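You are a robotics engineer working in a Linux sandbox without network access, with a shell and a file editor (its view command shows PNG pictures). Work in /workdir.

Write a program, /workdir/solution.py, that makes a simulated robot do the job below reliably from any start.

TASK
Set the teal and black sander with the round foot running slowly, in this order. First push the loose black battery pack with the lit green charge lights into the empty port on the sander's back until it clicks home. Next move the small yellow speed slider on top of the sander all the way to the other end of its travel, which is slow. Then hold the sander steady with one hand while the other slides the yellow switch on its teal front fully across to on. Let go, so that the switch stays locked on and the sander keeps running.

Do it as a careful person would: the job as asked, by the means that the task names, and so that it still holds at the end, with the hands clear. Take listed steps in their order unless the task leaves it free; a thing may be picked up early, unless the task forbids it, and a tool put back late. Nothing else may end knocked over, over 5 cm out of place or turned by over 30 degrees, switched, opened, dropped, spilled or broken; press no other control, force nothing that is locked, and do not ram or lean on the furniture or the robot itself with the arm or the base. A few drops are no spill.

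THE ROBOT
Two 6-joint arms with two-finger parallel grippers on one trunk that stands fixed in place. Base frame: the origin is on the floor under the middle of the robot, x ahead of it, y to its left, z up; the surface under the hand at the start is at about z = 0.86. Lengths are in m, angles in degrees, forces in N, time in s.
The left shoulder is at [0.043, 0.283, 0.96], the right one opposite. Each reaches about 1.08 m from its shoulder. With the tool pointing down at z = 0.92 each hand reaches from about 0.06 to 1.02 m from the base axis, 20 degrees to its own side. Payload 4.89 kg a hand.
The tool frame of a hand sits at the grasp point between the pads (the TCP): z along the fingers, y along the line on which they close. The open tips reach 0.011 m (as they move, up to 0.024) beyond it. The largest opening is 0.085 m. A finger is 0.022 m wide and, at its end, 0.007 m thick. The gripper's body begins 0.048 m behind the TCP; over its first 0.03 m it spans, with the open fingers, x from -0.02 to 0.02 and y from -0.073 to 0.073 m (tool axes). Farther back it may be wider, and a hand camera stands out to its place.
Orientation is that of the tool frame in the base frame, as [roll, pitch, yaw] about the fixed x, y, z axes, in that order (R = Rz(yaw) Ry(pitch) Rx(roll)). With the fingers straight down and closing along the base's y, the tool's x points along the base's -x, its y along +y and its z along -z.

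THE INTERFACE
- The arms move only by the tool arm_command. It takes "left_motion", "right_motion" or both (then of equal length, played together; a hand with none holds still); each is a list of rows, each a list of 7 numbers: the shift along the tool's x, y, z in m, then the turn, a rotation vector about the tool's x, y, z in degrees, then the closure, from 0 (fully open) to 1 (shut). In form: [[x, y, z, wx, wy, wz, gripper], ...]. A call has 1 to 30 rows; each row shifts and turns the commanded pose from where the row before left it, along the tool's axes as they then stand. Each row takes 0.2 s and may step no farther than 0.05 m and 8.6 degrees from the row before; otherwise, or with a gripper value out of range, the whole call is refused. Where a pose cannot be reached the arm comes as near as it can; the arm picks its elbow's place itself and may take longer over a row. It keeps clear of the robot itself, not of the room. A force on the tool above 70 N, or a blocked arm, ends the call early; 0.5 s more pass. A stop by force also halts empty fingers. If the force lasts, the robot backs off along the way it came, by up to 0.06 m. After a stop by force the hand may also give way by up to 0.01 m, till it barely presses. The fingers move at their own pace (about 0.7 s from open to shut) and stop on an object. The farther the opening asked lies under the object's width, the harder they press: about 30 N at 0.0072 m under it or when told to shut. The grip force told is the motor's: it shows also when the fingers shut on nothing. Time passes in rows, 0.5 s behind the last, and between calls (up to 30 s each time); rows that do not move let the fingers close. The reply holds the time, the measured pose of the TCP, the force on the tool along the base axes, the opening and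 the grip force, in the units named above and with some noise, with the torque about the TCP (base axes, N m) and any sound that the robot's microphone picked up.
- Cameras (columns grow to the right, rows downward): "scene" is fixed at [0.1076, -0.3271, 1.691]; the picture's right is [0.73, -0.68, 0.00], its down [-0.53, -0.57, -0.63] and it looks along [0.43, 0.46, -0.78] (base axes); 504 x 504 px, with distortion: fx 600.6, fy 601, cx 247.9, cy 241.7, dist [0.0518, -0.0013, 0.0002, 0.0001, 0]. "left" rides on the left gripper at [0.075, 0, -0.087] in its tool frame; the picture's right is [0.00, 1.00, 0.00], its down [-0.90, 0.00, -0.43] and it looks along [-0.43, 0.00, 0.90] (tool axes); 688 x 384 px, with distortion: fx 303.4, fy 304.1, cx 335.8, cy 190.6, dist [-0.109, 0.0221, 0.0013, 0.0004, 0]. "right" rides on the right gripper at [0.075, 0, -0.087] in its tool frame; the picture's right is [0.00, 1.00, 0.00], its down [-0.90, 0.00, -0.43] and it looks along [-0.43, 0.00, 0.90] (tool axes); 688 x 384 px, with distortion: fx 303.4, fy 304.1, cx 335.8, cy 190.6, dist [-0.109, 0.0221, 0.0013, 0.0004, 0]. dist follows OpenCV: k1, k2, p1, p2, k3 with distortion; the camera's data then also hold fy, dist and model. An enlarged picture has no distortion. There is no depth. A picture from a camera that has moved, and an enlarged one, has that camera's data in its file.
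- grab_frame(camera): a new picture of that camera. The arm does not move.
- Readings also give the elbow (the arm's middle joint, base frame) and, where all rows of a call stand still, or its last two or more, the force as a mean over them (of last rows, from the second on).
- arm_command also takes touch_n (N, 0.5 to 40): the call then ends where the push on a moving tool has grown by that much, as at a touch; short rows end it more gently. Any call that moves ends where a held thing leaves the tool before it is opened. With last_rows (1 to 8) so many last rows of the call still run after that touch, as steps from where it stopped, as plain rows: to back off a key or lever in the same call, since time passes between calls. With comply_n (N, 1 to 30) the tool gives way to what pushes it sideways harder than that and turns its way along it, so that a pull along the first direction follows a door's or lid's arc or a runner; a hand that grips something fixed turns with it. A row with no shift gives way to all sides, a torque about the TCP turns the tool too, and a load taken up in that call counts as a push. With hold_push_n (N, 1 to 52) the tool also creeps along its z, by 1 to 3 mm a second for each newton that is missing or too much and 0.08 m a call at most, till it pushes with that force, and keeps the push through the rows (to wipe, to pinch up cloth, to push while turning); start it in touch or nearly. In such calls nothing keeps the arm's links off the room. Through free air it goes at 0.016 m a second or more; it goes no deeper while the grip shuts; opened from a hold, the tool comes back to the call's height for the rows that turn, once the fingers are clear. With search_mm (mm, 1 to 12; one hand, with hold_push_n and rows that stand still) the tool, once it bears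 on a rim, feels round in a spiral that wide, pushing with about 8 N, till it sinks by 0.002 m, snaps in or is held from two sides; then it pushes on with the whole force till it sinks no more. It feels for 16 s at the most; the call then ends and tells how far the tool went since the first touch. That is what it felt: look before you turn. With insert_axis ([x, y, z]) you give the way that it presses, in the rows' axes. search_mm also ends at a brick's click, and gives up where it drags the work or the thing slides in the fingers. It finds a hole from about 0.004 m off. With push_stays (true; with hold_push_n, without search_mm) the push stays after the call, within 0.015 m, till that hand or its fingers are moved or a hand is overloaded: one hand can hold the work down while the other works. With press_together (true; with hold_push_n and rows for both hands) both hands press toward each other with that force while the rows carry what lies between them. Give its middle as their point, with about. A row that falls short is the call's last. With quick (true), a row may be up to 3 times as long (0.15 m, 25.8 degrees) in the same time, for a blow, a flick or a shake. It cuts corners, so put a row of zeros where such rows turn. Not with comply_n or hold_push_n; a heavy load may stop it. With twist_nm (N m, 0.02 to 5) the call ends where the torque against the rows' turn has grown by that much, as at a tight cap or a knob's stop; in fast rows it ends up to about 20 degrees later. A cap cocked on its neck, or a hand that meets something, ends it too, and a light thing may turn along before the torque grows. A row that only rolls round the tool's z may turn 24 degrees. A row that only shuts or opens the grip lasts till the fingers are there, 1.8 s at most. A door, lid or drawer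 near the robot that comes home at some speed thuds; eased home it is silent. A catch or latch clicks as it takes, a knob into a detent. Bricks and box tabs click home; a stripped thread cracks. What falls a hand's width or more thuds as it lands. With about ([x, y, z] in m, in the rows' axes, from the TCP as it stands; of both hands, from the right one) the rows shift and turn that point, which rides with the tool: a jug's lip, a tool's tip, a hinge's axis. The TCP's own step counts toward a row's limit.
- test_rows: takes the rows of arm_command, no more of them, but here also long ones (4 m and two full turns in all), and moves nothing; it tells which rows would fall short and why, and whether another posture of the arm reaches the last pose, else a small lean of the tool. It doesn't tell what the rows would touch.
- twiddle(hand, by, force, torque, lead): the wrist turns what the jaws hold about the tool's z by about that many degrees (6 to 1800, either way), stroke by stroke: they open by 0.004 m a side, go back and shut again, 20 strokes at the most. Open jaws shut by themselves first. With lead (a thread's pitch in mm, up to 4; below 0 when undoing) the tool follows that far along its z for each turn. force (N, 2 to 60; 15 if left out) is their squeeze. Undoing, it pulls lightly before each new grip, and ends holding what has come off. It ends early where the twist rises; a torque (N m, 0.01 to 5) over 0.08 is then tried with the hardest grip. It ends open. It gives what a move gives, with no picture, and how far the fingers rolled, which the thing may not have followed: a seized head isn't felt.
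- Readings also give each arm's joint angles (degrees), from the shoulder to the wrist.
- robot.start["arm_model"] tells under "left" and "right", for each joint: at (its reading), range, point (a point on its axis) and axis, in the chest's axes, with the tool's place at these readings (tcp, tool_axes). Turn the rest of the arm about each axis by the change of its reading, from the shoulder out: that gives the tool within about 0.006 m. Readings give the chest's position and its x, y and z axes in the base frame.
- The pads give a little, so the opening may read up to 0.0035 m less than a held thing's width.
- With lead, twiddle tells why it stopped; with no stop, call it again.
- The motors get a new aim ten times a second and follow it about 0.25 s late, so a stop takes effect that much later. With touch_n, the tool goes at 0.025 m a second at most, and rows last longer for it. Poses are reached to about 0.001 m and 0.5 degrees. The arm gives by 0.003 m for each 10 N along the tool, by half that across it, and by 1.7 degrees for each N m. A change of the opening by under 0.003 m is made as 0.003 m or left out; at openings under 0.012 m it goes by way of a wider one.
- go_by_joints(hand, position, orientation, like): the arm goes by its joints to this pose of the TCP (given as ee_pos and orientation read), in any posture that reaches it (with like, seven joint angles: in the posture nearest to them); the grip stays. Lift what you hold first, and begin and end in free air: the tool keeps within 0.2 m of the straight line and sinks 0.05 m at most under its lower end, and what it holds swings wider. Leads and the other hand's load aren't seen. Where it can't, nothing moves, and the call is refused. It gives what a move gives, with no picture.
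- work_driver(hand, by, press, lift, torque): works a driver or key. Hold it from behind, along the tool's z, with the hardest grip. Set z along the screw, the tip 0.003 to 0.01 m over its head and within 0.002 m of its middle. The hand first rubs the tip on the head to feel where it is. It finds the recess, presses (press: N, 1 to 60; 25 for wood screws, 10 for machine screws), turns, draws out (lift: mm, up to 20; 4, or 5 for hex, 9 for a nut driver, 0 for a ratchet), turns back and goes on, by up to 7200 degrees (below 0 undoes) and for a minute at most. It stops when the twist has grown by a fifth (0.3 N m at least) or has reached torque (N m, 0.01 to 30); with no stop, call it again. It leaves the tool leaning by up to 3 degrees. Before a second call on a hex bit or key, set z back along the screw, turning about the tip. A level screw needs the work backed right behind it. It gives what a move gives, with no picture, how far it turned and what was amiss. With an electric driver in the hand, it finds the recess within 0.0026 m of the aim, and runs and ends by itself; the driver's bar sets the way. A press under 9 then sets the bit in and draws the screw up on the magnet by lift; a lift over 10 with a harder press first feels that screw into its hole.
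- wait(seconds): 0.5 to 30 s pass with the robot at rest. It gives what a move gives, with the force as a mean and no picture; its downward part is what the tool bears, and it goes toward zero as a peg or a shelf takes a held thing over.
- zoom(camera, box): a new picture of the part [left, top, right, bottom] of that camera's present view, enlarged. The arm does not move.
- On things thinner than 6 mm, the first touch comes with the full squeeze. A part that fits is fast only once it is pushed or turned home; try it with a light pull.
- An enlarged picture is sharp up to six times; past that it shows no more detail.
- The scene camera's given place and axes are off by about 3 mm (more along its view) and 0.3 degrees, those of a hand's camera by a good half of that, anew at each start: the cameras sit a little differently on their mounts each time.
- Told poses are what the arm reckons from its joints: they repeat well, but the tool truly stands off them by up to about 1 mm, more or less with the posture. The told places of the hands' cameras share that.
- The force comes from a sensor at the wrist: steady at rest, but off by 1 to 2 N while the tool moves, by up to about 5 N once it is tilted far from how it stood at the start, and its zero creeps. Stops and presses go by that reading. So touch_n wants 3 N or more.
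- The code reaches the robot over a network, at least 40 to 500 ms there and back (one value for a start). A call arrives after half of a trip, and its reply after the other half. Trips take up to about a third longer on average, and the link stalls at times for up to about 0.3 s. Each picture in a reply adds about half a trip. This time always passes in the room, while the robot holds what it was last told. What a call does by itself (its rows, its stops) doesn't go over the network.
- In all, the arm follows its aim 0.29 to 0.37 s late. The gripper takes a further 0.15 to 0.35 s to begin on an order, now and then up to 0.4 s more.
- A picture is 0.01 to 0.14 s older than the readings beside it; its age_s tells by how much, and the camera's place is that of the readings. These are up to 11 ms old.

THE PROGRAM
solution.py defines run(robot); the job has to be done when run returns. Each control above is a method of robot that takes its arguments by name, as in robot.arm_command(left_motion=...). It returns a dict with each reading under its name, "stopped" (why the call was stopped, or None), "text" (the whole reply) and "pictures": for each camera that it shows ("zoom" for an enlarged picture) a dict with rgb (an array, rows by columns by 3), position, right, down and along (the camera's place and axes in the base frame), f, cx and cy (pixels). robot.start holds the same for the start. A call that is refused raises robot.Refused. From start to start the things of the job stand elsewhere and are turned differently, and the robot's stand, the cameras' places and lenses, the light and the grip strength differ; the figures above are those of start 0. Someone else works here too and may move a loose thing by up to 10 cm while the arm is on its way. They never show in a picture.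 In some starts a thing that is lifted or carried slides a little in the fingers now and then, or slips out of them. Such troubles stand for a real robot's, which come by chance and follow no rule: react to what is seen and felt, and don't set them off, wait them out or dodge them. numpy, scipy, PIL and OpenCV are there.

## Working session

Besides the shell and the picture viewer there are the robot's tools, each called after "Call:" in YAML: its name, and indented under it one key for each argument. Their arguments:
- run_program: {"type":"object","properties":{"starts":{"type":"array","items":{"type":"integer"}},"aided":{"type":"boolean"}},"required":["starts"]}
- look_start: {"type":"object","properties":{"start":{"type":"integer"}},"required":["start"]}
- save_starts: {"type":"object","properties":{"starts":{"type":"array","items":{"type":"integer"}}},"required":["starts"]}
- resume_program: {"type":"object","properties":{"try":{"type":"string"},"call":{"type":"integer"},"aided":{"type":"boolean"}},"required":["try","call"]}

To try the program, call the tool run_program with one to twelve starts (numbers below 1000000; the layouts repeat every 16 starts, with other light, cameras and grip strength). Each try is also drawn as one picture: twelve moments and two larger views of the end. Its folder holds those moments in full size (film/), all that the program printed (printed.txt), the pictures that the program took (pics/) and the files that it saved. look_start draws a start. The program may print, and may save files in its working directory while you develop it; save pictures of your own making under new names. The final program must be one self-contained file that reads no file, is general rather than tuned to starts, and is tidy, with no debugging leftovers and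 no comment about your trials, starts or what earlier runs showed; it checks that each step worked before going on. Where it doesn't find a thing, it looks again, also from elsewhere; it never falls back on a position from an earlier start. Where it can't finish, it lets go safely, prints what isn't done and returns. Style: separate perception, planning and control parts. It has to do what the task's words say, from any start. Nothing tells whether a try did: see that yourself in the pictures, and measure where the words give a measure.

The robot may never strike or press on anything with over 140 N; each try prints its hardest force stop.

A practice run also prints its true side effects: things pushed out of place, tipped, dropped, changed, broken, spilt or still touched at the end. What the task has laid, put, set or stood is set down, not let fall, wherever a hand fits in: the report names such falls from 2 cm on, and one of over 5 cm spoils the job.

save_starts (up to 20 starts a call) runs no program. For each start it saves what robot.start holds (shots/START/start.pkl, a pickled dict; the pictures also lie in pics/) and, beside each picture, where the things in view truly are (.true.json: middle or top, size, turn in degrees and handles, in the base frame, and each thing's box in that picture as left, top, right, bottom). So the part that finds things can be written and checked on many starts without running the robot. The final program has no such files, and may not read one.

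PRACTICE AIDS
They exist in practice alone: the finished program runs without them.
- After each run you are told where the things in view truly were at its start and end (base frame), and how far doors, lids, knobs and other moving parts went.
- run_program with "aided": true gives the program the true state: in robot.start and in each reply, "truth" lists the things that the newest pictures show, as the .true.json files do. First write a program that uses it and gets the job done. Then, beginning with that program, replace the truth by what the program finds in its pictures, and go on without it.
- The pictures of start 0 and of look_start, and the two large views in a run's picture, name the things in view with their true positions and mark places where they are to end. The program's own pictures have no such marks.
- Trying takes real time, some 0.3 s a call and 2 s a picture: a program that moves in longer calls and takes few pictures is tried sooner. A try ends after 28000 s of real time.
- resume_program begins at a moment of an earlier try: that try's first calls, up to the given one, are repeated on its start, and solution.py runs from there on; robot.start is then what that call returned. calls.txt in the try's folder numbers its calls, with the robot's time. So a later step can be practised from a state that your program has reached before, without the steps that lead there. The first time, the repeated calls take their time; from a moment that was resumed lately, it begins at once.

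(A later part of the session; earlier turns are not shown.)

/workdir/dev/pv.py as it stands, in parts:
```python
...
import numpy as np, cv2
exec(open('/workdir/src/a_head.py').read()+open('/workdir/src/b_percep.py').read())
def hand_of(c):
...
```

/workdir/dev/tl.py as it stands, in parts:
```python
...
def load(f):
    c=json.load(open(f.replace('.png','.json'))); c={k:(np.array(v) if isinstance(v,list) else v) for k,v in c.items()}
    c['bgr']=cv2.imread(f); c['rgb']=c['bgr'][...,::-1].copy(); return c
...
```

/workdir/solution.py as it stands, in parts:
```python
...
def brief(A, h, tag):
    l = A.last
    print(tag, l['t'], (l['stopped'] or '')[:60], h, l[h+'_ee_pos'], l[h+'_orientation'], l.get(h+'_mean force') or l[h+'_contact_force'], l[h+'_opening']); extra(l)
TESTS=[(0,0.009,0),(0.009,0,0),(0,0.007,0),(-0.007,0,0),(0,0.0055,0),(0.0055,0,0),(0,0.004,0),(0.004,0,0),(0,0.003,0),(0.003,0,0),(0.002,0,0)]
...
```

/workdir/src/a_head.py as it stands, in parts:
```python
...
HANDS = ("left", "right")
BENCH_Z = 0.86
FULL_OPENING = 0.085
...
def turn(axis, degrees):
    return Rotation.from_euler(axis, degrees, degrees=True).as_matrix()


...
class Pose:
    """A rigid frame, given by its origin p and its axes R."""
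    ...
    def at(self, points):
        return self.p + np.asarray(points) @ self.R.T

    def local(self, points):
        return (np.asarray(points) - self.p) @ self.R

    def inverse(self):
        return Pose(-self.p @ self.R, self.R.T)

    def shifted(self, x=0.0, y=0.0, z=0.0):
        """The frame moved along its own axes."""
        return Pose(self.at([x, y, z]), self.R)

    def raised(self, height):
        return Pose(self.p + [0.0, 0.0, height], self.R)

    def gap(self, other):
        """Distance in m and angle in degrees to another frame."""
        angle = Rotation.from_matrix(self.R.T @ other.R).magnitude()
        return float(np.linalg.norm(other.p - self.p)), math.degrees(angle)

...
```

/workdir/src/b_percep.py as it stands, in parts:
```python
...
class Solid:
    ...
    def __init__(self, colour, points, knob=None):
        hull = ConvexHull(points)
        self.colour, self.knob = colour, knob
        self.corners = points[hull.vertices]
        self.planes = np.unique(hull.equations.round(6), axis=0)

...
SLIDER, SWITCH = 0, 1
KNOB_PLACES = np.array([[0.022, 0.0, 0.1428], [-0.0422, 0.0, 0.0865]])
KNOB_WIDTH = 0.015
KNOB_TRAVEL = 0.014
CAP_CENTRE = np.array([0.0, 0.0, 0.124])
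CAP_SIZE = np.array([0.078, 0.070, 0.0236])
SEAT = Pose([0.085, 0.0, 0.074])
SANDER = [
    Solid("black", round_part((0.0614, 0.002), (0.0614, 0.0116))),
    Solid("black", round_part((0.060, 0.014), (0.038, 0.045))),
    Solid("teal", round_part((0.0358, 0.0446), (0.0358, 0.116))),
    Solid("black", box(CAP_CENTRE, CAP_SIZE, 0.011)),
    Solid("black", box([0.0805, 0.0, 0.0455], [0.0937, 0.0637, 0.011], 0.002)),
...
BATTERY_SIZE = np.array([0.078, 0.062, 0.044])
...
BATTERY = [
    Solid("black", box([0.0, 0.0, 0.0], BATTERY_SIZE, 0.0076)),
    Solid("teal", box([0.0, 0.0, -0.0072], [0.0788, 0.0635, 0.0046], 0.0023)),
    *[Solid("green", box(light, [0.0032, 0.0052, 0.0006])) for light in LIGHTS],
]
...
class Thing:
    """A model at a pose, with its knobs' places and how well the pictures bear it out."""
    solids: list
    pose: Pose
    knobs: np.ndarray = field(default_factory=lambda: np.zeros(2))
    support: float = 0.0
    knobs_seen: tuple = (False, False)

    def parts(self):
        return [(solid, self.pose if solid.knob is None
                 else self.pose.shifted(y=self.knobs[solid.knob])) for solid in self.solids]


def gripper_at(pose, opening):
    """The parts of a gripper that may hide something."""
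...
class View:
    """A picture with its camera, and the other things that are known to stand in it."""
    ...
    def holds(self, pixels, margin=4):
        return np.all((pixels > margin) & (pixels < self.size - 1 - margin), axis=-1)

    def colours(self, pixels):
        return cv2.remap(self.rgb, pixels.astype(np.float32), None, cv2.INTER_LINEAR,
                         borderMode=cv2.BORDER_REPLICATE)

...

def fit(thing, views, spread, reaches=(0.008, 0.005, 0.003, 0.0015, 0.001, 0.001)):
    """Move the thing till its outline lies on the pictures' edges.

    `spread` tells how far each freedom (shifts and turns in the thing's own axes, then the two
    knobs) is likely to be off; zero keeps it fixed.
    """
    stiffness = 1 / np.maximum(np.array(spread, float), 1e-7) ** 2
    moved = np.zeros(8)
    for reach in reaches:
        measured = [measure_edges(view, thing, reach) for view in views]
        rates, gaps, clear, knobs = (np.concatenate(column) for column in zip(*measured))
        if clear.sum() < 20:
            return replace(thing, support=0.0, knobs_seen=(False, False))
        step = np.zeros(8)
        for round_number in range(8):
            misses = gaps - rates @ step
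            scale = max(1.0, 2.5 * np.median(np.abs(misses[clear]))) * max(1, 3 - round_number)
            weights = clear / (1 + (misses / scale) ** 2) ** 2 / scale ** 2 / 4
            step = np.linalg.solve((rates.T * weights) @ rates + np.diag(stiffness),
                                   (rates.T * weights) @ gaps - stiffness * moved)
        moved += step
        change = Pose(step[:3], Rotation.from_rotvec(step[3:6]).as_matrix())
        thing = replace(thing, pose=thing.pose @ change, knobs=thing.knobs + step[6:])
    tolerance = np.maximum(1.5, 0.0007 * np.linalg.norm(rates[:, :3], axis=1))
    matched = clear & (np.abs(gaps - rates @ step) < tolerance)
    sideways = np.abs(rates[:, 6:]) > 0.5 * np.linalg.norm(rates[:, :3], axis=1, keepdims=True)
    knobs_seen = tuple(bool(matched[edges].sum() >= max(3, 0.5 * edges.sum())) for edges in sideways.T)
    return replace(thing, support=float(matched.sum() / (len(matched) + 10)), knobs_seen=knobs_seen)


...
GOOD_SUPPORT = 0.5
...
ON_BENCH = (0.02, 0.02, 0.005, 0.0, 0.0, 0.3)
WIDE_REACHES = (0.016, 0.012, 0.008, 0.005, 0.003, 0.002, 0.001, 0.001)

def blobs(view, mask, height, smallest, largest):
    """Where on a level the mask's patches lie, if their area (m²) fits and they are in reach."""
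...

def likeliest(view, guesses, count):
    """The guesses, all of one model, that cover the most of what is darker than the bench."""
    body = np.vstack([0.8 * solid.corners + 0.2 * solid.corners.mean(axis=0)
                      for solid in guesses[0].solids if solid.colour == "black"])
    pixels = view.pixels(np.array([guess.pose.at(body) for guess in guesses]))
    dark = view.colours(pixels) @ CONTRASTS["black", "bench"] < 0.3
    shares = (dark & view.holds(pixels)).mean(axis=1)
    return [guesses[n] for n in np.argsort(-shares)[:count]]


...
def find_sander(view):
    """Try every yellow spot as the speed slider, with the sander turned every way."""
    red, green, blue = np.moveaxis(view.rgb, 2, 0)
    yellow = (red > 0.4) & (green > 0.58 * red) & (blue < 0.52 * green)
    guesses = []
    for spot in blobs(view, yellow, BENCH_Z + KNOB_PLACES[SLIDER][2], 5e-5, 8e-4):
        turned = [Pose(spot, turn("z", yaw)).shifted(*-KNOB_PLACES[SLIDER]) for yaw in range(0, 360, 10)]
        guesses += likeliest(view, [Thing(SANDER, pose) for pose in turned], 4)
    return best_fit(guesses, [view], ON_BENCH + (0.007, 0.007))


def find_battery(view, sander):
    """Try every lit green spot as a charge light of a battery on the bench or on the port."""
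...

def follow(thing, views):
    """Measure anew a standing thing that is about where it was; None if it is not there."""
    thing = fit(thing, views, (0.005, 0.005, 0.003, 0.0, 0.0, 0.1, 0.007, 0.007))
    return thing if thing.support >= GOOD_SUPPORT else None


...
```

```bash
cd /workdir; cat runs/011_start14/printed.txt | cut -c1-220 | head -60; cat runs/004_start15/printed.txt | cut -c1-250 | head -40
```

```text
staged 16.6  right [0.7046, -0.1603, 0.955] [-180.0, -0.1, -179.9] [1.41, 0.39, -3.42] 0.0619
over 25.3  right [0.705, -0.0002, 0.9546] [-180.0, -0.1, -179.9] [0.67, -0.41, -3.86] 0.0619
down 0.950 27.2  right [0.7053, -0.0001, 0.9504] [-180.0, -0.1, -179.9] [0.79, -0.2, -3.53] 0.0619
down 0.948 29.0  right [0.7054, -0.0001, 0.9483] [-180.0, -0.1, -179.9] [1.21, 0.02, -3.81] 0.0619
down 0.946 30.7  right [0.7053, -0.0, 0.9465] [-180.0, 0.0, -179.9] [0.74, 0.2, -1.94] 0.0619
down 0.944 32.5  right [0.705, 0.0005, 0.9463] [-179.9, 0.0, -179.9] [1.08, -0.35, 2.27] 0.0619
down 0.942 34.2  right [0.705, 0.0004, 0.9465] [-179.9, 0.0, -179.9] [0.31, -0.21, 6.43] 0.0619
down 0.940 35.9  right [0.7048, 0.0002, 0.9464] [-180.0, 0.2, -179.9] [1.87, 0.95, 9.75] 0.0619
down 0.938 37.7  right [0.7051, 0.0004, 0.9463] [-180.0, 0.1, -179.9] [-0.51, -0.79, 13.89] 0.0619
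down 0.936 39.4  right [0.7051, 0.0001, 0.9453] [-180.0, 0.3, -179.9] [1.59, -0.32, 15.49] 0.0619
   >> heard: snap
       sander [0.653, 0.0, 0.929] -90.0 0
       sander speed slider [0.642, -0.007, 1.002] 0.014
       sander switch [0.578, 0.007, 0.947] 0.0
       battery pack [0.705, 0.0, 0.934] -90.0 0
pull 42.8  right [0.7053, 0.0001, 0.9474] [-180.0, 0.7, -179.9] [1.9, -0.09, -15.18] 0.0619
ease 44.8  right [0.7055, -0.0, 0.9458] [180.0, 0.0, -179.9] [4.29, -0.48, -6.46] 0.0619
open 46.7  right [0.7051, -0.0002, 0.9447] [180.0, 0.0, -179.9] [1.66, -0.3, -1.5] 0.0815
above 50.6  right [0.6418, -0.0069, 1.0501] [179.9, 0.0, -179.9] [0.66, -0.93, 0.07] 0.0317
down 53.2  right [0.6422, -0.0071, 1.0224] [179.9, 0.0, -179.9] [0.7, -0.66, -0.73] 0.0317
slide 57.1 stopped in row 16 (right hand): the force on the tool change right [0.6419, 0.0163, 1.022] [-179.7, -0.1, 180.0] [1.1, -1.9, 0.8] 0.0317
   >> heard: click
   >> stopped in row 16 (right hand): the force on the tool changed by as much as was asked; the commanded pose now lies on the row's line, as far along as the tool got
cap 65.2  right [0.6316, 0.0004, 0.9908] [179.6, 0.0, -180.0] [1.13, -0.55, 0.05] 0.0851
cap 68.0  right [0.6318, 0.0001, 0.9918] [179.9, -0.1, -179.9] [0.29, -0.79, 2.12] 0.07
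pre 69.7  left [0.5191, 0.0079, 0.9675] [-179.9, 69.8, 179.9] [-0.82, -0.76, -2.23] 0.032
in 72.9  left [0.5563, 0.008, 0.9534] [-179.9, 69.8, 179.8] [-0.68, -0.61, -2.97] 0.032
slide 76.9 stopped in row 16 (left hand): the force on the tool changed left [0.5558, -0.0171, 0.9537] [179.9, 69.8, 179.8] [-1.4, -0.6, -2.2] 0.0324
   >> heard: click
   >> stopped in row 16 (left hand): the force on the tool changed by as much as was asked; the commanded pose now lies on the row's line, as far along as the tool got
out 79.5  left [0.4998, -0.0066, 0.9733] [179.8, 69.8, 179.8] [-0.5, -1.4, -3.0] 0.032
[-0.11 -1.45 -0.3  -0.03  0.13  0.05] [0.277 0.226 0.193 0.023 0.023 0.056]
open 99.7  right [0.6315, -0.0004, 0.9918] [179.9, -0.1, -179.6] [0.7, -0.56, -0.27] 0.0851
up 101.2  right [0.6317, -0.0006, 1.1016] [179.9, -0.1, -179.6] [0.6, -1.6, -0.5] 0.0851
grip t 6.4 stopped None
    left [0.4499, 0.2999, 1.1499] [180.0, 0.0, 180.0] err [-0.0001 -0.0001 -0.0001] F [0.0, 0.0, 0.2] T [-0.02, -0.02, 0.02] open 0.0853 0.1 [-2.1, -14.5, 0.0, 101.5, 87.0, 90.0, -2.1]
    right [0.4048, -0.0004, 0.8959] [179.9, 0.0, 180.0] err [-0.0002 -0.0004 -0.0001] F [0.0, -1.0, 1.0] T [-0.05, 0.03, 0.0] open 0.0619 28.7 [36.3, 15.1, 0.0, 111.3, 126.4, 89.9, 36.3]
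staged t 8.8 stopped stopped in row 5 (right hand): the held thing left the tool; the commanded pose is now the measured one
    left [0.45, 0.2997, 1.1499] [180.0, 0.0, 180.0] err [ 0.     -0.0003 -0.0001] F [-0.2, 0.1, 0.3] T [-0.03, -0.02, 0.01] open 0.0853 0.0 [-2.1, -14.5, 0.0, 101.5, 87.0, 90.0, -2.1]
    right [0.4553, -0.1231, 0.9468] [179.8, -0.2, -179.9] err [0. 0. 0.] F [0.6, 0.0, -0.1] T [-0.03, 0.08, 0.0] open 0.0115 0.4 [21.1, 4.8, 0.0, 114.9, 119.6, 89.8, 21.0]
left at t 12.6 stopped None
    left [0.5994, 0.0003, 0.9837] [179.7, 60.1, 179.7] err [-0.0006  0.0003 -0.0003] F [-1.7, 1.3, -0.5] T [-0.15, -0.16, -0.12] open 0.0853 0.0 [37.3, 29.9, 0.0, 111.2, 195.2, 121.7, 20.7]
    right [0.4554, -0.1231, 0.9467] [-180.0, -0.2, -179.9] err [ 0.0001  0.     -0.0001] F [0.4, -0.1, 0.0] T [0.02, 0.06, 0.0] open 0.0 23.3 [21.1, 4.9, 0.0, 114.8, 119.5, 89.9, 21.1]
       sander [0.653, 0.0, 0.929] -90.0 0
       sander speed slider [0.642, -0.007, 1.002] 0.014
       sander switch [0.578, 0.007, 0.947] 0.0
       battery pack [0.41, -0.02, 0.882] 89.0 0
left grip t 15.4 stopped None
    left [0.5992, -0.0001, 0.9838] [179.7, 60.1, 179.6] err [-0.0008 -0.0001 -0.0002] F [-1.7, 1.2, -0.8] T [-0.15, -0.2, -0.15] open 0.0698 29.0 [37.3, 29.9, 0.0, 111.2, 195.2, 121.7, 20.6]
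    right [0.4553, -0.1231, 0.9467] [-180.0, -0.2, -179.9] err [ 0.      0.     -0.0001] F [0.4, 0.1, 0.1] T [-0.01, 0.06, 0.01] open 0.0 22.9 [21.1, 4.9, 0.0, 114.8, 119.5, 90.0, 21.1]
over t 17.5 stopped stopped in row 7 (right hand): the force on the tool passed its limit at 95 N (the readings are from after the stop) (hand on the other arm); the commanded pose is now the measured one
    left [0.6188, 0.0155, 0.9841] [179.6, 58.9, -178.1] err [0.0188 0.0155 0.0001] F [-2.4, 1.9, 0.5] T [-0.07, 0.04, -0.15] open 0.0698 28.8 [35.3, 29.9, 0.0, 109.8, 192.4, 121.5, 21.5]
    right [0.5432, -0.0849, 0.9495] [178.1, 5.9, -175.9] err [0. 0. 0.] F [-1.5, 0.6, -0.7] T [-0.12, -0.1, -0.03] open 0.0 23.5 [21.5, 14.3, 0.0, 105.1, 125.7, 89.9, 17.3]
       sander [0.674, 0.019, 0.929] -87.0 0
       sander speed slider [0.663, 0.011, 1.002] 0.014
       sander switch [0.598, 0.022, 0.947] 0.0
       battery pack [0.41, -0.02, 0.882] 89.0 0
down t 19.5 stopped stopped in row 4 (right hand): the force on the tool changed by as much as was asked (hand on the other arm); the commanded pose now lies on the row's line, as far along as the tool got
    left [0.6202, 0.0156, 0.9842] [179.6, 59.1, -177.4] err [0.0202 0.0156 0.0002] F [-2.1, 2.3, -0.3] T [-0.15, -0.18, -0.21] open 0.0698 28.9 [35.4, 30.2, 0.0, 109.5, 192.3, 122.2, 21.9]
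    right [0.5416, -0.0866, 0.9494] [179.1, 3.4, -177.0] err [0. 0. 0.] F [-1.0, -1.0, -0.8] T [0.07, -0.07, 0.03] open 0.0 23.0 [21.6, 15.1, 0.0, 103.1, 121.7, 90.2, 18.6]
t: 19.5
left_ee_pos: [0.6202, 0.0156, 0.9842]
left_orientation: [179.6, 59.1, -177.4]
left_contact_force: [-2.1, 2.3, -0.3]
left_torque: [-0.15, -0.18, -0.21]
left_opening: 0.0698
left_grasp_force: 28.9
left_joint angles: [35.4, 30.2, 0.0, 109.5, 192.3, 122.2, 21.9]
left_elbow: [0.2301, 0.2909, 1.32
       sander [0.674, 0.019, 0.929] -87.0 0
       sander speed slider [0.663, 0.011, 1.002] 0.014
       sander switch [0.598, 0.022, 0.947] 0.0
       battery pack [0.41, -0.02, 0.882] 89.0 0
slide 0.110 t 22.4 stopped stopped in row 9 (right hand): the force on the tool changed by as much as was asked (hand on the other arm); the commanded pose now lies on the row's line, as far along as the tool got
```

```bash
cd /workdir; python3 - <<'E'
s=open('src/b_percep.py').read()
s=s.replace('''def likeliest(view, guesses, count):''','''def is_yellow(rgb):
    red, green, blue = np.moveaxis(rgb, -1, 0)
    return (red > 0.25) & (green > 0.58 * red) & (blue < 0.52 * green)


def is_lit_green(rgb):
    red, green, blue = np.moveaxis(rgb, -1, 0)
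    return (green > 0.7) & (green > red + 0.05) & (green > blue + 0.05)


def likeliest(view, guesses, count):''')
s=s.replace('''    red, green, blue = np.moveaxis(view.rgb, 2, 0)
    yellow = (red > 0.4) & (green > 0.58 * red) & (blue < 0.52 * green)
''','').replace("blobs(view, yellow,","blobs(view, is_yellow(view.rgb),")
s=s.replace('''    red, green, blue = np.moveaxis(view.rgb, 2, 0)
    lit = (green > 0.7) & (green > red + 0.05) & (green > blue + 0.05)
    lit = cv2.dilate(lit.astype(np.uint8), np.ones((5, 5)))
''','''    lit = cv2.dilate(is_lit_green(view.rgb).astype(np.uint8), np.ones((5, 5)))
''')
s=s.replace('''    body = np.vstack([0.8 * solid.corners + 0.2 * solid.corners.mean(axis=0)
                      for solid in guesses[0].solids if solid.colour == "black"])
''','''    body = np.vstack([solid.core for solid in guesses[0].solids if solid.colour == "black"])
''')
s=s.replace('''        self.planes = np.unique''','''        self.core = 0.8 * self.corners + 0.2 * self.corners.mean(axis=0)
        self.planes = np.unique''')
a=s.index("def follow(thing")
s=s[:a]+'''def with_knobs_placed(sander, view):
    """Put each knob where, along its slot, it covers the most yellow."""
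    knobs = sander.knobs.copy()
    places = np.linspace(-KNOB_TRAVEL / 2, KNOB_TRAVEL / 2, 8)
    for solid in sander.solids:
        if solid.knob is not None:
            pixels = view.pixels(np.array([sander.pose.shifted(y=y).at(solid.core) for y in places]))
            shares = (is_yellow(view.colours(pixels)) & view.holds(pixels)).mean(axis=1)
            if shares.max() > 0.5:
                knobs[solid.knob] = places[shares > shares.max() - 0.02].mean()
    return replace(sander, knobs=knobs)


def follow(thing, views):
    """Measure anew a standing thing that is about where it was; None if it is not there."""
    spread = (0.005, 0.005, 0.003, 0.0, 0.0, 0.1, 0.005, 0.005)
    thing = with_knobs_placed(fit(thing, views, spread, REACHES[2:6]), views[-1])
    thing = fit(thing, views, spread, REACHES[4:])
    return thing if thing.support >= GOOD_SUPPORT else None


def follow_held(battery, view):
    """Measure the battery between the pads, where it can slide and pitch."""
    battery = fit(battery, [view], (0.005, 0.003, 0.005, 0.003, 0.1, 0.01, 0.0, 0.0), REACHES[2:])
    return battery if battery.support >= GOOD_SUPPORT else None


'''
s=s.replace("WIDE_REACHES","REACHES").replace("def fit(thing, views, spread, reaches=(0.008, 0.005, 0.003, 0.0015, 0.001, 0.001)):","def fit(thing, views, spread, reaches):")
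open('src/b_percep.py','w').write(s)
E
cat > src/c_plan.py <<'E'
# ======================================================================================
# Planning
# ======================================================================================

DOWN = np.diag([-1.0, 1.0, -1.0])       # fingers down, camera on the robot's side
FROM_FRONT = turn("y", -60) @ DOWN      # fingers pointing ahead and down
PARKED = {"left": Pose([0.45, 0.32, 1.17], DOWN), "right": Pose([0.50, -0.12, 1.17], DOWN)}
SURVEY_POSES = [Pose(place, DOWN) for place in (
    [0.54, -0.05, 1.17], [0.38, -0.03, 1.15], [0.66, -0.08, 1.17], [0.48, 0.06, 1.20],
    [0.56, -0.22, 1.17], [0.27, -0.10, 1.17])]

GRASP_HEIGHT = 0.011                    # TCP above the battery's middle
CARRY_HEIGHT = 0.018                    # battery above the bench
STAGING = np.array([0.04, -0.14])       # where the battery waits, in the sander's frame
STRADDLE = 0.032                        # opening that takes a knob loosely between the tips
TIP_LENGTH = 0.0225                     # fingertips beyond the TCP at that opening


def levelled(pose, height):
    """The pose at a known height, unless the camera puts it further off than it can err."""
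    return pose.raised(height - pose.p[2]) if abs(height - pose.p[2]) < 0.008 else pose


def battery_grasp(battery):
    """From above, across its width, with the camera on the robot's side."""
    yaw = (battery.pose.yaw + 90.0) % 180.0 - 90.0
    place = levelled(battery.pose, BENCH_Z + BATTERY_SIZE[2] / 2).raised(GRASP_HEIGHT).p
    return Pose(place, turn("z", yaw) @ DOWN)


def on_sander(sander, place, axes=DOWN):
    return levelled(sander.pose, BENCH_Z) @ Pose(place, axes)


def front_look(sander):
    return on_sander(sander, [-0.13, 0.0, 0.20], turn("y", -35) @ DOWN)


def front_hold(sander):
    return on_sander(sander, CAP_CENTRE - [0.02, 0.0, 0.0], FROM_FRONT)


def top_hold(sander):
    return on_sander(sander, CAP_CENTRE + [0.012, 0.0, 0.006])


def at_knob(sander, knob, place):
    """The fingertips on either side of a knob that is at that place in its slot."""
    if knob == SLIDER:
        tips = on_sander(sander, [KNOB_PLACES[knob][0], place, CAP_CENTRE[2] + CAP_SIZE[2] / 2 + 0.004])
    else:
        tips = on_sander(sander, KNOB_PLACES[knob] + [-0.0005, place, -0.002], FROM_FRONT)
    return tips.shifted(z=-TIP_LENGTH)


def carry_way(sander, hand):
    """Low over the bench, round the sander's front to the staging place at its right."""
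    start = sander.pose.local(hand.p)
    radius, goal_radius = np.hypot(*start[:2]), np.hypot(*STAGING)
    angle, goal_angle = (math.atan2(y, x) % (2 * math.pi) for x, y in (start[:2], STAGING))
    count = math.ceil(abs(goal_angle - angle) / 0.3) if angle < goal_angle - 0.6 else 1
    way = []
    for share in np.linspace(0, 1, count + 1)[1:]:
        r = max(radius + share * (goal_radius - radius), goal_radius)
        a = angle + share * (goal_angle - angle)
        way.append(sander.pose @ Pose([r * math.cos(a), r * math.sin(a), start[2]], DOWN))
    return way


def seating(sander, held):
    """The hand pose that puts the battery, as it lies in the hand, on its seat."""
    same_way_round = held.R[0, 0] < 0
    seat = sander.pose @ SEAT @ Pose([0, 0, 0], turn("z", 0 if same_way_round else 180))
    return seat @ held.inverse()


def off_seat(sander, battery):
    """How far the battery's middle is from its seat."""
    return float(np.linalg.norm(battery.pose.p - sander.pose.at(SEAT.p)))


E
cat > src/d_ctrl.py <<'E'
# ======================================================================================
# Control: the hands
# ======================================================================================

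SHUT = 0.0
GIVE = 0.0005                           # how far the arm yields to a newton along the tool


class Mishap(Exception):
    """A step did not go as planned."""


class Hands:
    """Moves one hand at a time, always from where it is measured to be."""

    def __init__(self, robot):
        self.robot = robot
        self.reading = robot.start
        self.asked = {hand: self.opening(hand) for hand in HANDS}
        self.sounds = ""

    def pose(self, hand):
        axes = Rotation.from_euler("xyz", self.reading[hand + "_orientation"], degrees=True)
        return Pose(self.reading[hand + "_ee_pos"], axes.as_matrix())

    def opening(self, hand):
        return self.reading[hand + "_opening"]

    def force(self, hand):
        return np.array(self.reading.get(hand + "_mean force", self.reading[hand + "_contact_force"]))

    def grips(self, hand, width):
        return self.asked[hand] == SHUT and abs(self.opening(hand) - width) < 0.004

    def picture(self, hand):
        self.reading = self.robot.grab_frame(camera=hand)
        return self.reading["pictures"][hand]

    def _play(self, hand, steps, touch=None):
        """Send the steps and a short rest; tell why the call was stopped, if it was."""
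        closure = float(np.clip(1 - self.asked[hand] / FULL_OPENING, 0, 1))
        rows = [[*map(float, step), closure] for step in list(steps) + [np.zeros(6)] * 2]
        guard = {} if touch is None else {"touch_n": touch}
        for first in range(0, len(rows), 30):
            try:
                self.reading = self.robot.arm_command(**{hand + "_motion": rows[first:first + 30]}, **guard)
            except self.robot.Refused as refusal:
                raise Mishap(f"a move was refused: {refusal}") from refusal
            self.sounds += " ".join(line for line in self.reading["text"].splitlines() if "heard" in line)
            if self.reading["stopped"]:
                return self.reading["stopped"]
        return None

    def _steps(self, hand, way, step):
        steps, here = [], self.pose(hand)
        for goal in way:
            distance, angle = here.gap(goal)
            count = max(1, math.ceil(distance / step), math.ceil(angle / 7.0))
            spin = Rotation.from_matrix(here.R.T @ goal.R).as_rotvec() / count
            for done in range(count):
                axes = here.R @ Rotation.from_rotvec(done * spin).as_matrix()
                steps.append(np.r_[(goal.p - here.p) @ axes / count, np.degrees(spin)])
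            here = goal
        return steps

    def move(self, hand, *way, step=0.03, touch=None):
        """Go through the poses, which are meant to lie in free air."""
        stopped = self._play(hand, self._steps(hand, way, step), touch)
        if stopped:
            raise Mishap(stopped)
        if self.pose(hand).gap(way[-1])[0] > 0.008:
            raise Mishap(f"the {hand} hand fell short of its goal")

    def place(self, hand, goal, touch=None):
        """Move to a pose, and take out what error is left."""
        for _ in range(3):
            self.move(hand, goal, step=0.01, touch=touch)
            distance, angle = self.pose(hand).gap(goal)
            if distance < 0.0005 and angle < 0.5:
                break

    def feel(self, hand, goal, force, step=0.002):
        """Go slowly towards a pose; tell whether something met the hand with that force."""
        stopped = self._play(hand, self._steps(hand, [goal], step), force)
        if stopped and "as much as was asked" not in stopped:
            raise Mishap(stopped)
        return bool(stopped)

    def nudge(self, hand, height):
        """Shift the hand's aim up or down, whatever it bears on; give the upward force on it."""
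        stopped = self._play(hand, self._steps(hand, [self.pose(hand).raised(height)], 0.003))
        if stopped:
            raise Mishap(stopped)
        return self.force(hand)[2]

    def set_opening(self, hand, opening):
        self.asked[hand] = opening
        self._play(hand, [np.zeros(6)])


# ======================================================================================
# Control: the job
# ======================================================================================

class Job:
    """The right hand brings the battery and sets the slider while the left steadies the sander;
    then the right hand holds the sander and the left works the switch."""

    def __init__(self, robot):
        self.hands = Hands(robot)
        self.sander = None
        self.battery = None             # where it stands or, while it is held, where it was taken
        self.held = None                # its pose in the right hand
        self.put_down_way = []          # leads the held battery back over a place that can take it
        self.knob_ways = {}             # which way along its slot each knob is to go
        self.seated = False

    # ---- looking ----

    def view(self, hand, battery_hides=True):
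        picture = self.hands.picture(hand)
        others = [gripper_at(self.hands.pose(h), self.hands.opening(h)) for h in HANDS]
        if battery_hides and self.held is not None:
            others.append(Thing(BATTERY, self.hands.pose("right") @ self.held))
        elif battery_hides and self.battery is not None:
            others.append(self.battery)
        return View(picture, others)

    def battery_view(self):
        view = self.view("right", battery_hides=False)
        view.others.append(self.sander)
        return view

    def survey(self):
        """Find the sander and the battery, from one viewpoint after another."""
        self.sander = self.battery = None
        unsearched = []
        for pose in SURVEY_POSES:
            self.hands.move("right", pose)
            unsearched.append(self.view("right"))
            self.sander = self.sander or find_sander(unsearched[-1])
            while self.sander and unsearched and not self.battery:
                view = unsearched.pop()
                view.others.append(self.sander)
                self.battery = find_battery(view, self.sander)
            if self.battery:
                return
        raise Mishap(f"the {'battery' if self.sander else 'sander'} was not found")

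    def look_at_sander(self, hand, earlier_views=()):
        """Bring the sander's pose up to date, and tell how far it has changed."""
        view = self.view(hand)
        sander = follow(self.sander, [*earlier_views, view])
        if sander is None:
            found = find_sander(view)
            sander = found and follow(found, [view])
        if sander is None:
            raise Mishap("the sander is not where it was")
        shift = self.sander.pose.gap(sander.pose)[0]
        if self.seated:
            self.battery = Thing(BATTERY, sander.pose @ self.sander.pose.inverse() @ self.battery.pose)
        self.sander = sander
        return shift

    def look_at_held(self):
        """Measure how the battery lies in the hand."""
        hands = self.hands
        view = self.battery_view()
        battery = follow_held(Thing(BATTERY, hands.pose("right") @ self.held), view)
        if battery is None or not hands.grips("right", BATTERY_SIZE[1]):
            raise Mishap("the battery is not in the hand")
        self.held = hands.pose("right").inverse() @ battery.pose
        tilt = math.degrees(math.acos(min(1.0, -self.held.R[2, 2])))
        if abs(self.held.p[0]) > 0.012 or self.held.p[2] > GRASP_HEIGHT + 0.016 or tilt > 10:
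            raise Mishap("the battery lies badly in the hand")

    # ---- holding the sander ----

    def line_up(self, hand, plan):
        """Go to the pose planned from the sander till a look from there finds it unmoved."""
        for _ in range(4):
            self.hands.move(hand, plan(self.sander))
            if self.look_at_sander(hand) < 0.008:
                return
        raise Mishap("the sander does not stay put")

    def take_hold(self, hand, goal):
        self.hands.move(hand, goal, step=0.005, touch=5)
        self.hands.set_opening(hand, SHUT)
        if not self.hands.grips(hand, CAP_SIZE[1]):
            raise Mishap(f"the {hand} hand missed the sander's cap")

    def hold_from_front(self):
        if not self.hands.grips("left", CAP_SIZE[1]):
            self.line_up("left", front_look)
            self.line_up("left", lambda sander: front_hold(sander).shifted(z=-0.07))
            self.take_hold("left", front_hold(self.sander))

    # ---- the battery ----

    def pick_battery(self):
        hands = self.hands
        for _ in range(5):
            above = battery_grasp(self.battery).raised(0.06)
            clear = max(hands.pose("right").p[2], above.p[2])
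            hands.move("right", above.raised(clear - above.p[2]), above)
            view = self.battery_view()
            self.battery = follow(self.battery, [view]) or find_battery(view, self.sander)
            if self.battery is None:
                raise Mishap("the battery is not where it was")
            distance, angle = above.gap(battery_grasp(self.battery).raised(0.06))
            if distance < 0.006 and angle < 5:
                break
        else:
            raise Mishap("the battery does not stay put")
        hands.move("right", battery_grasp(self.battery), step=0.005, touch=5)
        hands.set_opening("right", SHUT)
        if not hands.grips("right", BATTERY_SIZE[1]):
            raise Mishap("the hand missed the battery")
        self.held = hands.pose("right").inverse() @ self.battery.pose
        self.put_down_way = []
        self.look_at_held()

    def carry_to_staging(self):
        hands = self.hands
        hands.move("right", hands.pose("right").raised(CARRY_HEIGHT), step=0.006)
        self.look_at_sander("left")
        hands.move("right", *carry_way(self.sander, hands.pose("right")), step=0.01, touch=6)

    def bring_over_seat(self):
        """Both things are measured with the right camera, so that its own error drops out."""
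        hands = self.hands
        self.look_at_held()
        low = hands.pose("right")
        beside = low.raised(seating(self.sander, self.held).p[2] + 0.02 - low.p[2])
        hands.move("right", beside, step=0.01, touch=6)
        self.put_down_way = [beside]
        side_view = self.view("right")
        self.sander = follow(self.sander, [side_view]) or self.sander
        self.look_at_held()
        hands.move("right", seating(self.sander, self.held).raised(0.02), step=0.01, touch=6)
        self.put_down_way = []
        self.look_at_held()
        self.look_at_sander("right", [side_view])

    def press_home(self):
        """Set the battery on its seat and press till it snaps in or the grip would slip."""
        hands = self.hands
        seat = seating(self.sander, self.held)
        hands.place("right", seat.raised(0.006), touch=6)
        hanging = hands.force("right")[2]
        if not hands.feel("right", seat.raised(-0.012), force=5):
            raise Mishap("the battery did not meet the port")
        hands.sounds = ""
        for _ in range(10):
            push = hands.nudge("right", -0.002) - hanging
            if "snap" in hands.sounds or "click" in hands.sounds or push > 30:
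                break
        hands.nudge("right", (push - 2) * GIVE)
        return hanging

    def holds_against_pull(self, hanging):
        hands = self.hands
        before = hands.pose("right").p[2]
        pull = hanging - hands.nudge("right", 0.005)
        rise = hands.pose("right").p[2] - before
        hands.nudge("right", -0.005)
        return pull > 3.5 and rise < 0.0035

    def seat_battery(self):
        hands = self.hands
        on_port = off_seat(self.sander, self.battery) < 0.04
        if on_port:
            self.hold_from_front()
        self.pick_battery()
        if not on_port:
            self.carry_to_staging()
            self.hold_from_front()
            self.bring_over_seat()
        if not self.holds_against_pull(self.press_home()):
            raise Mishap("the battery did not latch")
        self.battery = Thing(BATTERY, hands.pose("right") @ self.held)
        self.held, self.seated = None, True
        hands.set_opening("right", 0.08)
        hands.move("right", hands.pose("right").raised(0.05), step=0.01)

    # ---- the knobs ----

    def read_knob(self, hand, knob):
        """Look at a knob from a little way off, and tell where it is in its slot."""
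        for distance in (0.045, 0.07):
            self.hands.move(hand, at_knob(self.sander, knob, 0.0).shifted(z=-distance), step=0.015)
            self.look_at_sander(hand)
            if self.sander.knobs_seen[knob]:
                return self.sander.knobs[knob]
        raise Mishap("the knob is not to be seen")

    def check_knob(self, hand, knob):
        if self.read_knob(hand, knob) * self.knob_ways[knob] < KNOB_TRAVEL / 2 - 0.0015:
            raise Mishap("the knob is not at the end of its travel")

    def slide_knob(self, hand, knob):
        """Push a knob away from the end at which it was first seen, till its stop is felt."""
        hands = self.hands
        start = self.read_knob(hand, knob)
        end = self.knob_ways.setdefault(knob, -np.sign(start)) * KNOB_TRAVEL / 2
        hands.set_opening(hand, STRADDLE)
        hands.move(hand, at_knob(self.sander, knob, start).shifted(z=-0.02), step=0.01)
        hands.move(hand, at_knob(self.sander, knob, start), step=0.004, touch=5)
        beyond = end + np.sign(end) * ((STRADDLE - KNOB_WIDTH) / 2 + 0.008)
        stop_felt = hands.feel(hand, at_knob(self.sander, knob, beyond), force=6)
        clear = at_knob(self.sander, knob, end)
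        hands.move(hand, clear, clear.shifted(z=-0.025), step=0.006)
        if not stop_felt:
            raise Mishap("the knob's stop was not felt")
        self.check_knob(hand, knob)

    def set_speed(self):
        self.hold_from_front()
        self.slide_knob("right", SLIDER)

    def switch_on(self):
        hands = self.hands
        self.withdraw("left")
        hands.set_opening("right", FULL_OPENING)
        self.line_up("right", lambda sander: top_hold(sander).raised(0.07))
        self.take_hold("right", top_hold(self.sander))
        self.line_up("left", lambda sander: front_hold(sander).shifted(z=-0.08))
        self.slide_knob("left", SWITCH)
        self.withdraw("right")
        self.check_knob("left", SWITCH)

    # ---- letting go ----

    def put_battery_down(self):
        hands = self.hands
        if self.put_down_way:
            hands.move("right", *self.put_down_way, step=0.01, touch=8)
        here = hands.pose("right")
        hands.feel("right", here.raised(BENCH_Z + BATTERY_SIZE[2] / 2 - here.p[2]), force=4, step=0.004)

    def withdraw(self, hand):
        """Open the hand, and draw it back along its fingers if it is among the things."""
        hands = self.hands
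        if hands.asked[hand] == SHUT:
            hands.set_opening(hand, FULL_OPENING)
        here = hands.pose(hand)
        if here.p[2] < BENCH_Z + 0.19:
            back = 0.08 if hand == "left" else BENCH_Z + 0.22 - here.p[2]
            hands.move(hand, here.shifted(z=-back), step=0.015)

    def let_go(self):
        """Set down what is held, and park both hands clear of everything."""
        hands = self.hands
        if self.held is not None and hands.grips("right", BATTERY_SIZE[1]):
            try:
                self.put_battery_down()
            except Mishap as mishap:
                print("While setting the battery down:", mishap)
        self.held = None
        self.withdraw("right")
        self.withdraw("left")
        for hand in HANDS:
            here = hands.pose(hand)
            hands.move(hand, here.raised(max(0.0, BENCH_Z + 0.24 - here.p[2])), PARKED[hand])
            hands.set_opening(hand, FULL_OPENING)


def run(robot):
    job = Job(robot)
    steps = [("pushing the battery home", job.seat_battery),
             ("setting the speed slider", job.set_speed),
             ("switching the sander on", job.switch_on)]
    afresh = True
    for _ in range(10):
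        try:
            if afresh:
                job.let_go()
                job.survey()
            while steps:
                steps[0][1]()
                steps.pop(0)
            break
        except Mishap as mishap:
            print(f"While {steps[0][0]}: {mishap}")
    try:
        job.let_go()
    except Mishap as mishap:
        print("While letting go:", mishap)
    print("Not done: " + "; ".join(name for name, _ in steps) if steps else "The sander runs slowly.")
E
cat > src/z_dev.py <<'E'


# ---- development logging ----
import pickle, sys
class _Log:
    def __init__(s, robot):
        s.r = robot; s.start = robot.start; s.Refused = robot.Refused; s.log = [('start', {}, s.slim(robot.start))]
    def slim(s, rep):
        d = dict(rep); d['pictures'] = {k: {a: b for a, b in v.items() if a != 'rgb'} for k, v in rep.get('pictures', {}).items()}; return d
    def __getattr__(s, name):
        def call(**kw):
            rep = getattr(s.r, name)(**kw); s.log.append((name, kw, s.slim(rep)))
            f = sys._getframe(1); st = []
            while f and f.f_code.co_name not in ('_run', 'run'):
                if not f.f_code.co_name.startswith(('_', '<')): st.append(f.f_code.co_name)
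                f = f.f_back
            s.log[-1][2]['stack'] = st[::-1]
            h = 'left' if 'left_motion' in kw or kw.get('camera') == 'left' else 'right'
            heard = ' '.join(l for l in rep['text'].splitlines() if 'heard' in l)
            F = rep.get(h + '_mean force', rep[h + '_contact_force'])
            print(f"{len(s.log)-1:3d} {rep['t']:6.1f} {'/'.join(st[::-1][-3:]):48s} {h[0]} {rep[h+'_ee_pos']} {rep[h+'_orientation']} F{np.round(F,1).tolist()} o{rep[h+'_opening']} {heard} {(rep['stopped'] or '')[:90]}")
            if 'truth' in rep and name == 'grab_frame':
                T = {t['name']: t for t in rep['truth'] if abs(t['centre'][1]) < 0.6}
                o = ''
                for k in ('used sanding disc', 'sander', 'battery pack', 'sander speed slider', 'sander switch'):
                    if k in T: o += f" {k.split()[-1]} " + (f"{T[k]['now']}" if 'now' in T[k] and k.startswith('sander ') else f"{T[k]['centre']} {T[k]['yaw']} t{T[k].get('tilt')}")
                print('        TRUE', o)
            return rep
        return call
def _spy(name):
    g = globals()[name]
    def f(*a, **k):
        t = g(*a, **k)
        print('        ' + name, 'None' if t is None else f"{'S' if t.solids is SANDER else 'B'} {np.round(t.pose.p,4).tolist()} yaw {t.pose.yaw:.2f} tilt {np.round(np.degrees(t.pose.R[2,:2]),1).tolist()} k {np.round(t.knobs*1e3,1).tolist()} {t.knobs_seen} sup {t.support:.2f}")
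        return t
    globals()[name] = f
for _n in ('find_sander', 'find_battery', 'follow', 'follow_held'): _spy(_n)
_run = run
def run(robot):
    L = _Log(robot)
    try: _run(L)
    finally: pickle.dump(L.log, open('log.pkl', 'wb'))
E
cat > mk.sh <<'E'
#!/bin/bash
cd /workdir; cat src/a_head.py src/b_percep.py src/c_plan.py src/d_ctrl.py > solution.py
if [ "$1" != final ]; then cat src/z_dev.py >> solution.py; fi
python3 -c "import ast;exec(open('solution.py').read())" && wc -l solution.py
E
chmod +x mk.sh; ./mk.sh
```

```text
938 solution.py
```

Call:
run_program:
  starts: [14]
  aided: true

```text
start 14: the program crashed; ended at 11 s after 6 calls; force stops 0; side effects: none; picture: runs/014_start14/film.png
truly, at the start (base frame, m): sander middle [0.653, 0.0, 0.929], turned -90.0 degrees; sander speed slider middle [0.642, -0.007, 1.002], slid to 0.014 (shut 0.0, open 0.014); sander switch middle [0.578, 0.007, 0.947], slid to 0.0 (shut 0.0, open 0.014); new sanding disc middle [0.6, -0.19, 0.861], turned 90.0 degrees; varnished door middle [0.675, 0.335, 0.869], turned 90.0 degrees; new sanding disc middle [0.75, -0.19, 0.861], turned 90.0 degrees; used sanding disc middle [0.62, 0.0, 0.861], turned 90.0 degrees; battery pack middle [0.4, 0.0, 0.882], turned 90.0 degrees; heat gun switch middle [0.9, 0.02, 1.044], slid to 0.0 (shut 0.0, open 0.024); heat gun middle [0.875, 0.008, 0.949], turned -65.0 degrees
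truly, at the end (base frame, m): sander middle [0.653, 0.0, 0.929], turned -90.0 degrees; sander speed slider middle [0.642, -0.007, 1.002], slid to 0.014 (shut 0.0, open 0.014); sander switch middle [0.578, 0.007, 0.947], slid to 0.0 (shut 0.0, open 0.014); used sanding disc middle [0.62, 0.0, 0.861], turned 90.0 degrees; battery pack middle [0.4, 0.0, 0.882], turned 90.0 degrees; new sanding disc middle [0.6, -0.19, 0.861], turned 90.0 degrees; varnished door middle [0.675, 0.335, 0.869], turned 90.0 degrees; heat gun switch middle [0.9, 0.02, 1.044], slid to 0.0 (shut 0.0, open 0.024); new sanding disc middle [0.75, -0.19, 0.861], turned 90.0 degrees; heat gun middle [0.875, 0.008, 0.949], turned -65.0 degrees
truly, parts that move: sander speed slider slides from 0 (shut) to 14 (open) mm: 14 at the start, 14 to 14 on the way, 14 at the end; sander switch slides from 0 (shut) to 14 (open) mm: 0 at the start, 0 to 0 on the way, 0 at the end; heat gun switch slides from 0 (shut) to 24 (open) mm: 0 at the start, 0 to 0 on the way, 0 at the end
  1    2.6 let_go/move                                      l [0.4498, 0.3204, 1.1702] [180.0, 0.1, -179.9] F[-0.1, -0.4, 0.0] o0.0851  
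  2    4.2 let_go/set_opening                               l [0.4498, 0.3204, 1.1703] [180.0, 0.1, -179.9] F[0.4, -0.8, 0.2] o0.0851  
  3    6.7 let_go/move                                      r [0.4998, -0.1197, 1.1704] [-180.0, 0.0, -180.0] F[0.8, 0.2, 0.1] o0.0851  
  4    8.2 let_go/set_opening                               r [0.4999, -0.1198, 1.1704] [-180.0, 0.0, -180.0] F[1.2, -0.2, 0.2] o0.0851  
  5   10.2 survey/move                                      r [0.5393, -0.0501, 1.1698] [-180.0, 0.0, -180.0] F[1.0, -0.2, 0.2] o0.0851  
Traceback (most recent call last):
  File "solution.py", line 937, in run
    try: _run(L)
         ~~~~^^^
  File "solution.py", line 885, in run
    job.survey()
    ~~~~~~~~~~^^
  File "solution.py", line 646, in survey
    unsearched.append(self.view("right"))
                      ~~~~~~~~~^^^^^^^^^
  File "solution.py", line 627, in view
    picture = self.hands.picture(hand)
  File "solution.py", line 542, in picture
    self.reading = self.robot.grab_frame(camera=hand)
                   ~~~~~~~~~~~~~~~~~~~~~^^^^^^^^^^^^^
  File "solution.py", line 916, in call
    F = rep.get(h + '_mean force', rep[h + '_contact_force'])
                                   ~~~^^^^^^^^^^^^^^^^^^^^^^
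KeyError: 'right_contact_force'
```

```bash
cd /workdir; wc -l src/*; ls runs/014_start14; python3 - <<'E'
import pickle
L=pickle.load(open('runs/014_start14/log.pkl','rb'))
print(L[-1][2].keys()); print(L[-1][2]['text'][:900]); print(L[-2][2].keys())
E
```

```text
   67 src/a_head.py
  358 src/b_percep.py
   81 src/c_plan.py
  390 src/d_ctrl.py
   42 src/z_dev.py
  938 total
calls.txt
film
film.png
log.pkl
pics
printed.txt
solution.py
dict_keys(['stopped', 'text', 'taken', 'truth', 'pictures', 'stack'])
taken
dict_keys(['stopped', 'text', 't', 'left_ee_pos', 'left_orientation', 'left_contact_force', 'left_mean force', 'left_torque', 'left_opening', 'left_grasp_force', 'left_joint angles', 'left_elbow', 'right_ee_pos', 'right_orientation', 'right_contact_force', 'right_mean force', 'right_torque', 'right_opening', 'right_grasp_force', 'right_joint angles', 'right_elbow', "right joints allow a turn about the tool's z of", 'chest position', 'chest axes', 'truth', 'pictures', 'stack'])
```

```bash
cd /workdir; python3 - <<'E'
s=open('src/d_ctrl.py').read()
s=s.replace('''        self.reading = self.robot.grab_frame(camera=hand)
        return self.reading["pictures"][hand]
''','''        return self.robot.grab_frame(camera=hand)["pictures"][hand]
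''')
open('src/d_ctrl.py','w').write(s)
s=open('src/z_dev.py').read()
s=s.replace('''            F = rep.get(''','''            if name == 'grab_frame': print(f"{len(s.log)-1:3d}  PICTURE {kw['camera']} {'/'.join(st[::-1][-4:-1])}", end='')
            else: F = rep.get(''').replace('''            print(f"{len(s.log)-1:3d} {rep['t']''','''            if name != 'grab_frame': print(f"{len(s.log)-1:3d} {rep['t']''').replace('''                print('        TRUE', o)
''','''                print('  TRUE', o, end='')
            if name == 'grab_frame': print()
''')
open('src/z_dev.py','w').write(s)
E
./mk.sh
```

```text
939 solution.py
```

Call:
run_program:
  starts: [14]
  aided: true

```text
start 14: the program ran to its end; ended at 738 s after 315 calls; force stops 0; side effects: none; picture: runs/015_start14/film.png
truly, at the start (base frame, m): sander middle [0.653, 0.0, 0.929], turned -90.0 degrees; sander speed slider middle [0.642, -0.007, 1.002], slid to 0.014 (shut 0.0, open 0.014); sander switch middle [0.578, 0.007, 0.947], slid to 0.0 (shut 0.0, open 0.014); new sanding disc middle [0.6, -0.19, 0.861], turned 90.0 degrees; varnished door middle [0.675, 0.335, 0.869], turned 90.0 degrees; new sanding disc middle [0.75, -0.19, 0.861], turned 90.0 degrees; used sanding disc middle [0.62, 0.0, 0.861], turned 90.0 degrees; battery pack middle [0.4, 0.0, 0.882], turned 90.0 degrees; heat gun switch middle [0.9, 0.02, 1.044], slid to 0.0 (shut 0.0, open 0.024); heat gun middle [0.875, 0.008, 0.949], turned -65.0 degrees
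truly, at the end (base frame, m): sander middle [0.663, 0.003, 0.929], turned -87.0 degrees; sander speed slider middle [0.652, -0.005, 1.002], slid to 0.014 (shut 0.0, open 0.014); sander switch middle [0.587, 0.006, 0.947], slid to 0.0 (shut 0.0, open 0.014); new sanding disc middle [0.6, -0.19, 0.861], turned 90.0 degrees; battery pack middle [0.673, -0.143, 0.884], turned 92.0 degrees; used sanding disc middle [0.63, 0.001, 0.861], turned 93.0 degrees; varnished door middle [0.675, 0.335, 0.869], turned 90.0 degrees; new sanding disc middle [0.75, -0.19, 0.861], turned 90.0 degrees; heat gun switch middle [0.9, 0.02, 1.044], slid to 0.0 (shut 0.0, open 0.024)
truly, parts that move: sander speed slider slides from 0 (shut) to 14 (open) mm: 14 at the start, 14 to 14 on the way, 14 at the end; sander switch slides from 0 (shut) to 14 (open) mm: 0 at the start, 0 to 0 on the way, 0 at the end; heat gun switch slides from 0 (shut) to 24 (open) mm: 0 at the start, 0 to 0 on the way, 0 at the end
 93.0 t180 sander [0.662, 0.002, 0.929] -87.0 t0 pack [0.672, -0.142, 0.953] 93.0 t0 slider 0.014 switch 0.0
        follow S [0.6286, 0.0007, 0.8606] yaw 3.25 tilt [-0.0, 0.0] k [-6.3, 6.2] (False, False) sup 0.79
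304  PICTURE right look_at_held/battery_view/view  TRUE  disc [0.629, 0.0, 0.861] 93.0 t180 sander [0.662, 0.002, 0.929] -87.0 t0 pack [0.672, -0.142, 0.953] 93.0 t0 slider 0.014 switch 0.0
        follow_held B [0.6712, -0.1425, 0.9536] yaw 2.59 tilt [0.1, -0.0] k [0.0, 0.0] (False, False) sup 0.90
305  707.9 seat_battery/bring_over_seat/move                r [0.6943, -0.0627, 0.9633] [-180.0, -0.1, -177.6] F[1.1, -0.7, -3.2] o0.0619  stopped in row 10 (right hand): the force on the tool changed by as much as was asked; the
While pushing the battery home: stopped in row 10 (right hand): the force on the tool changed by as much as was asked; the commanded pose now lies on the row's line, as far along as the tool got
306  712.5 let_go/put_battery_down/move                     r [0.6717, -0.1433, 0.9632] [-180.0, -0.1, -177.6] F[0.8, 0.1, -3.3] o0.0619  
307  717.4 let_go/put_battery_down/feel                     r [0.6726, -0.1433, 0.894] [-180.0, -0.1, -177.6] F[0.8, -0.5, -1.7] o0.0619  stopped in row 20 (right hand): the force on the tool changed by as much as was asked; the
308  719.3 let_go/withdraw/set_opening                      r [0.6726, -0.1433, 0.894] [-180.0, -0.1, -177.6] F[0.6, -0.7, 0.1] o0.0851  
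309  723.2 let_go/withdraw/move                             r [0.6717, -0.1431, 1.0797] [180.0, -0.1, -177.5] F[1.2, -0.4, 0.7] o0.0851  
310  725.4 let_go/withdraw/set_opening                      l [0.6023, 0.0003, 0.9838] [180.0, 60.4, -178.1] F[-0.2, -0.8, -1.3] o0.0851  
311  727.9 let_go/withdraw/move                             l [0.5328, -0.0021, 1.0226] [180.0, 60.4, -178.1] F[-0.7, -0.4, -1.8] o0.0851  
312  732.3 let_go/move                                      l [0.4498, 0.3198, 1.1703] [179.9, 0.4, -180.0] F[-0.4, -0.2, 1.0] o0.0851  
313  733.8 let_go/set_opening                               l [0.4499, 0.3198, 1.1703] [179.9, 0.4, -180.0] F[0.2, -0.8, 1.0] o0.0851  
314  736.8 let_go/move                                      r [0.4992, -0.1211, 1.1691] [-179.8, 0.2, -179.5] F[0.5, -0.7, 0.1] o0.0851  
315  738.3 let_go/set_opening                               r [0.4993, -0.1211, 1.1691] [-179.8, 0.2, -179.5] F[0.9, -0.7, -0.0] o0.0851  
Not done: pushing the battery home; setting the speed slider; switching the sander on
```

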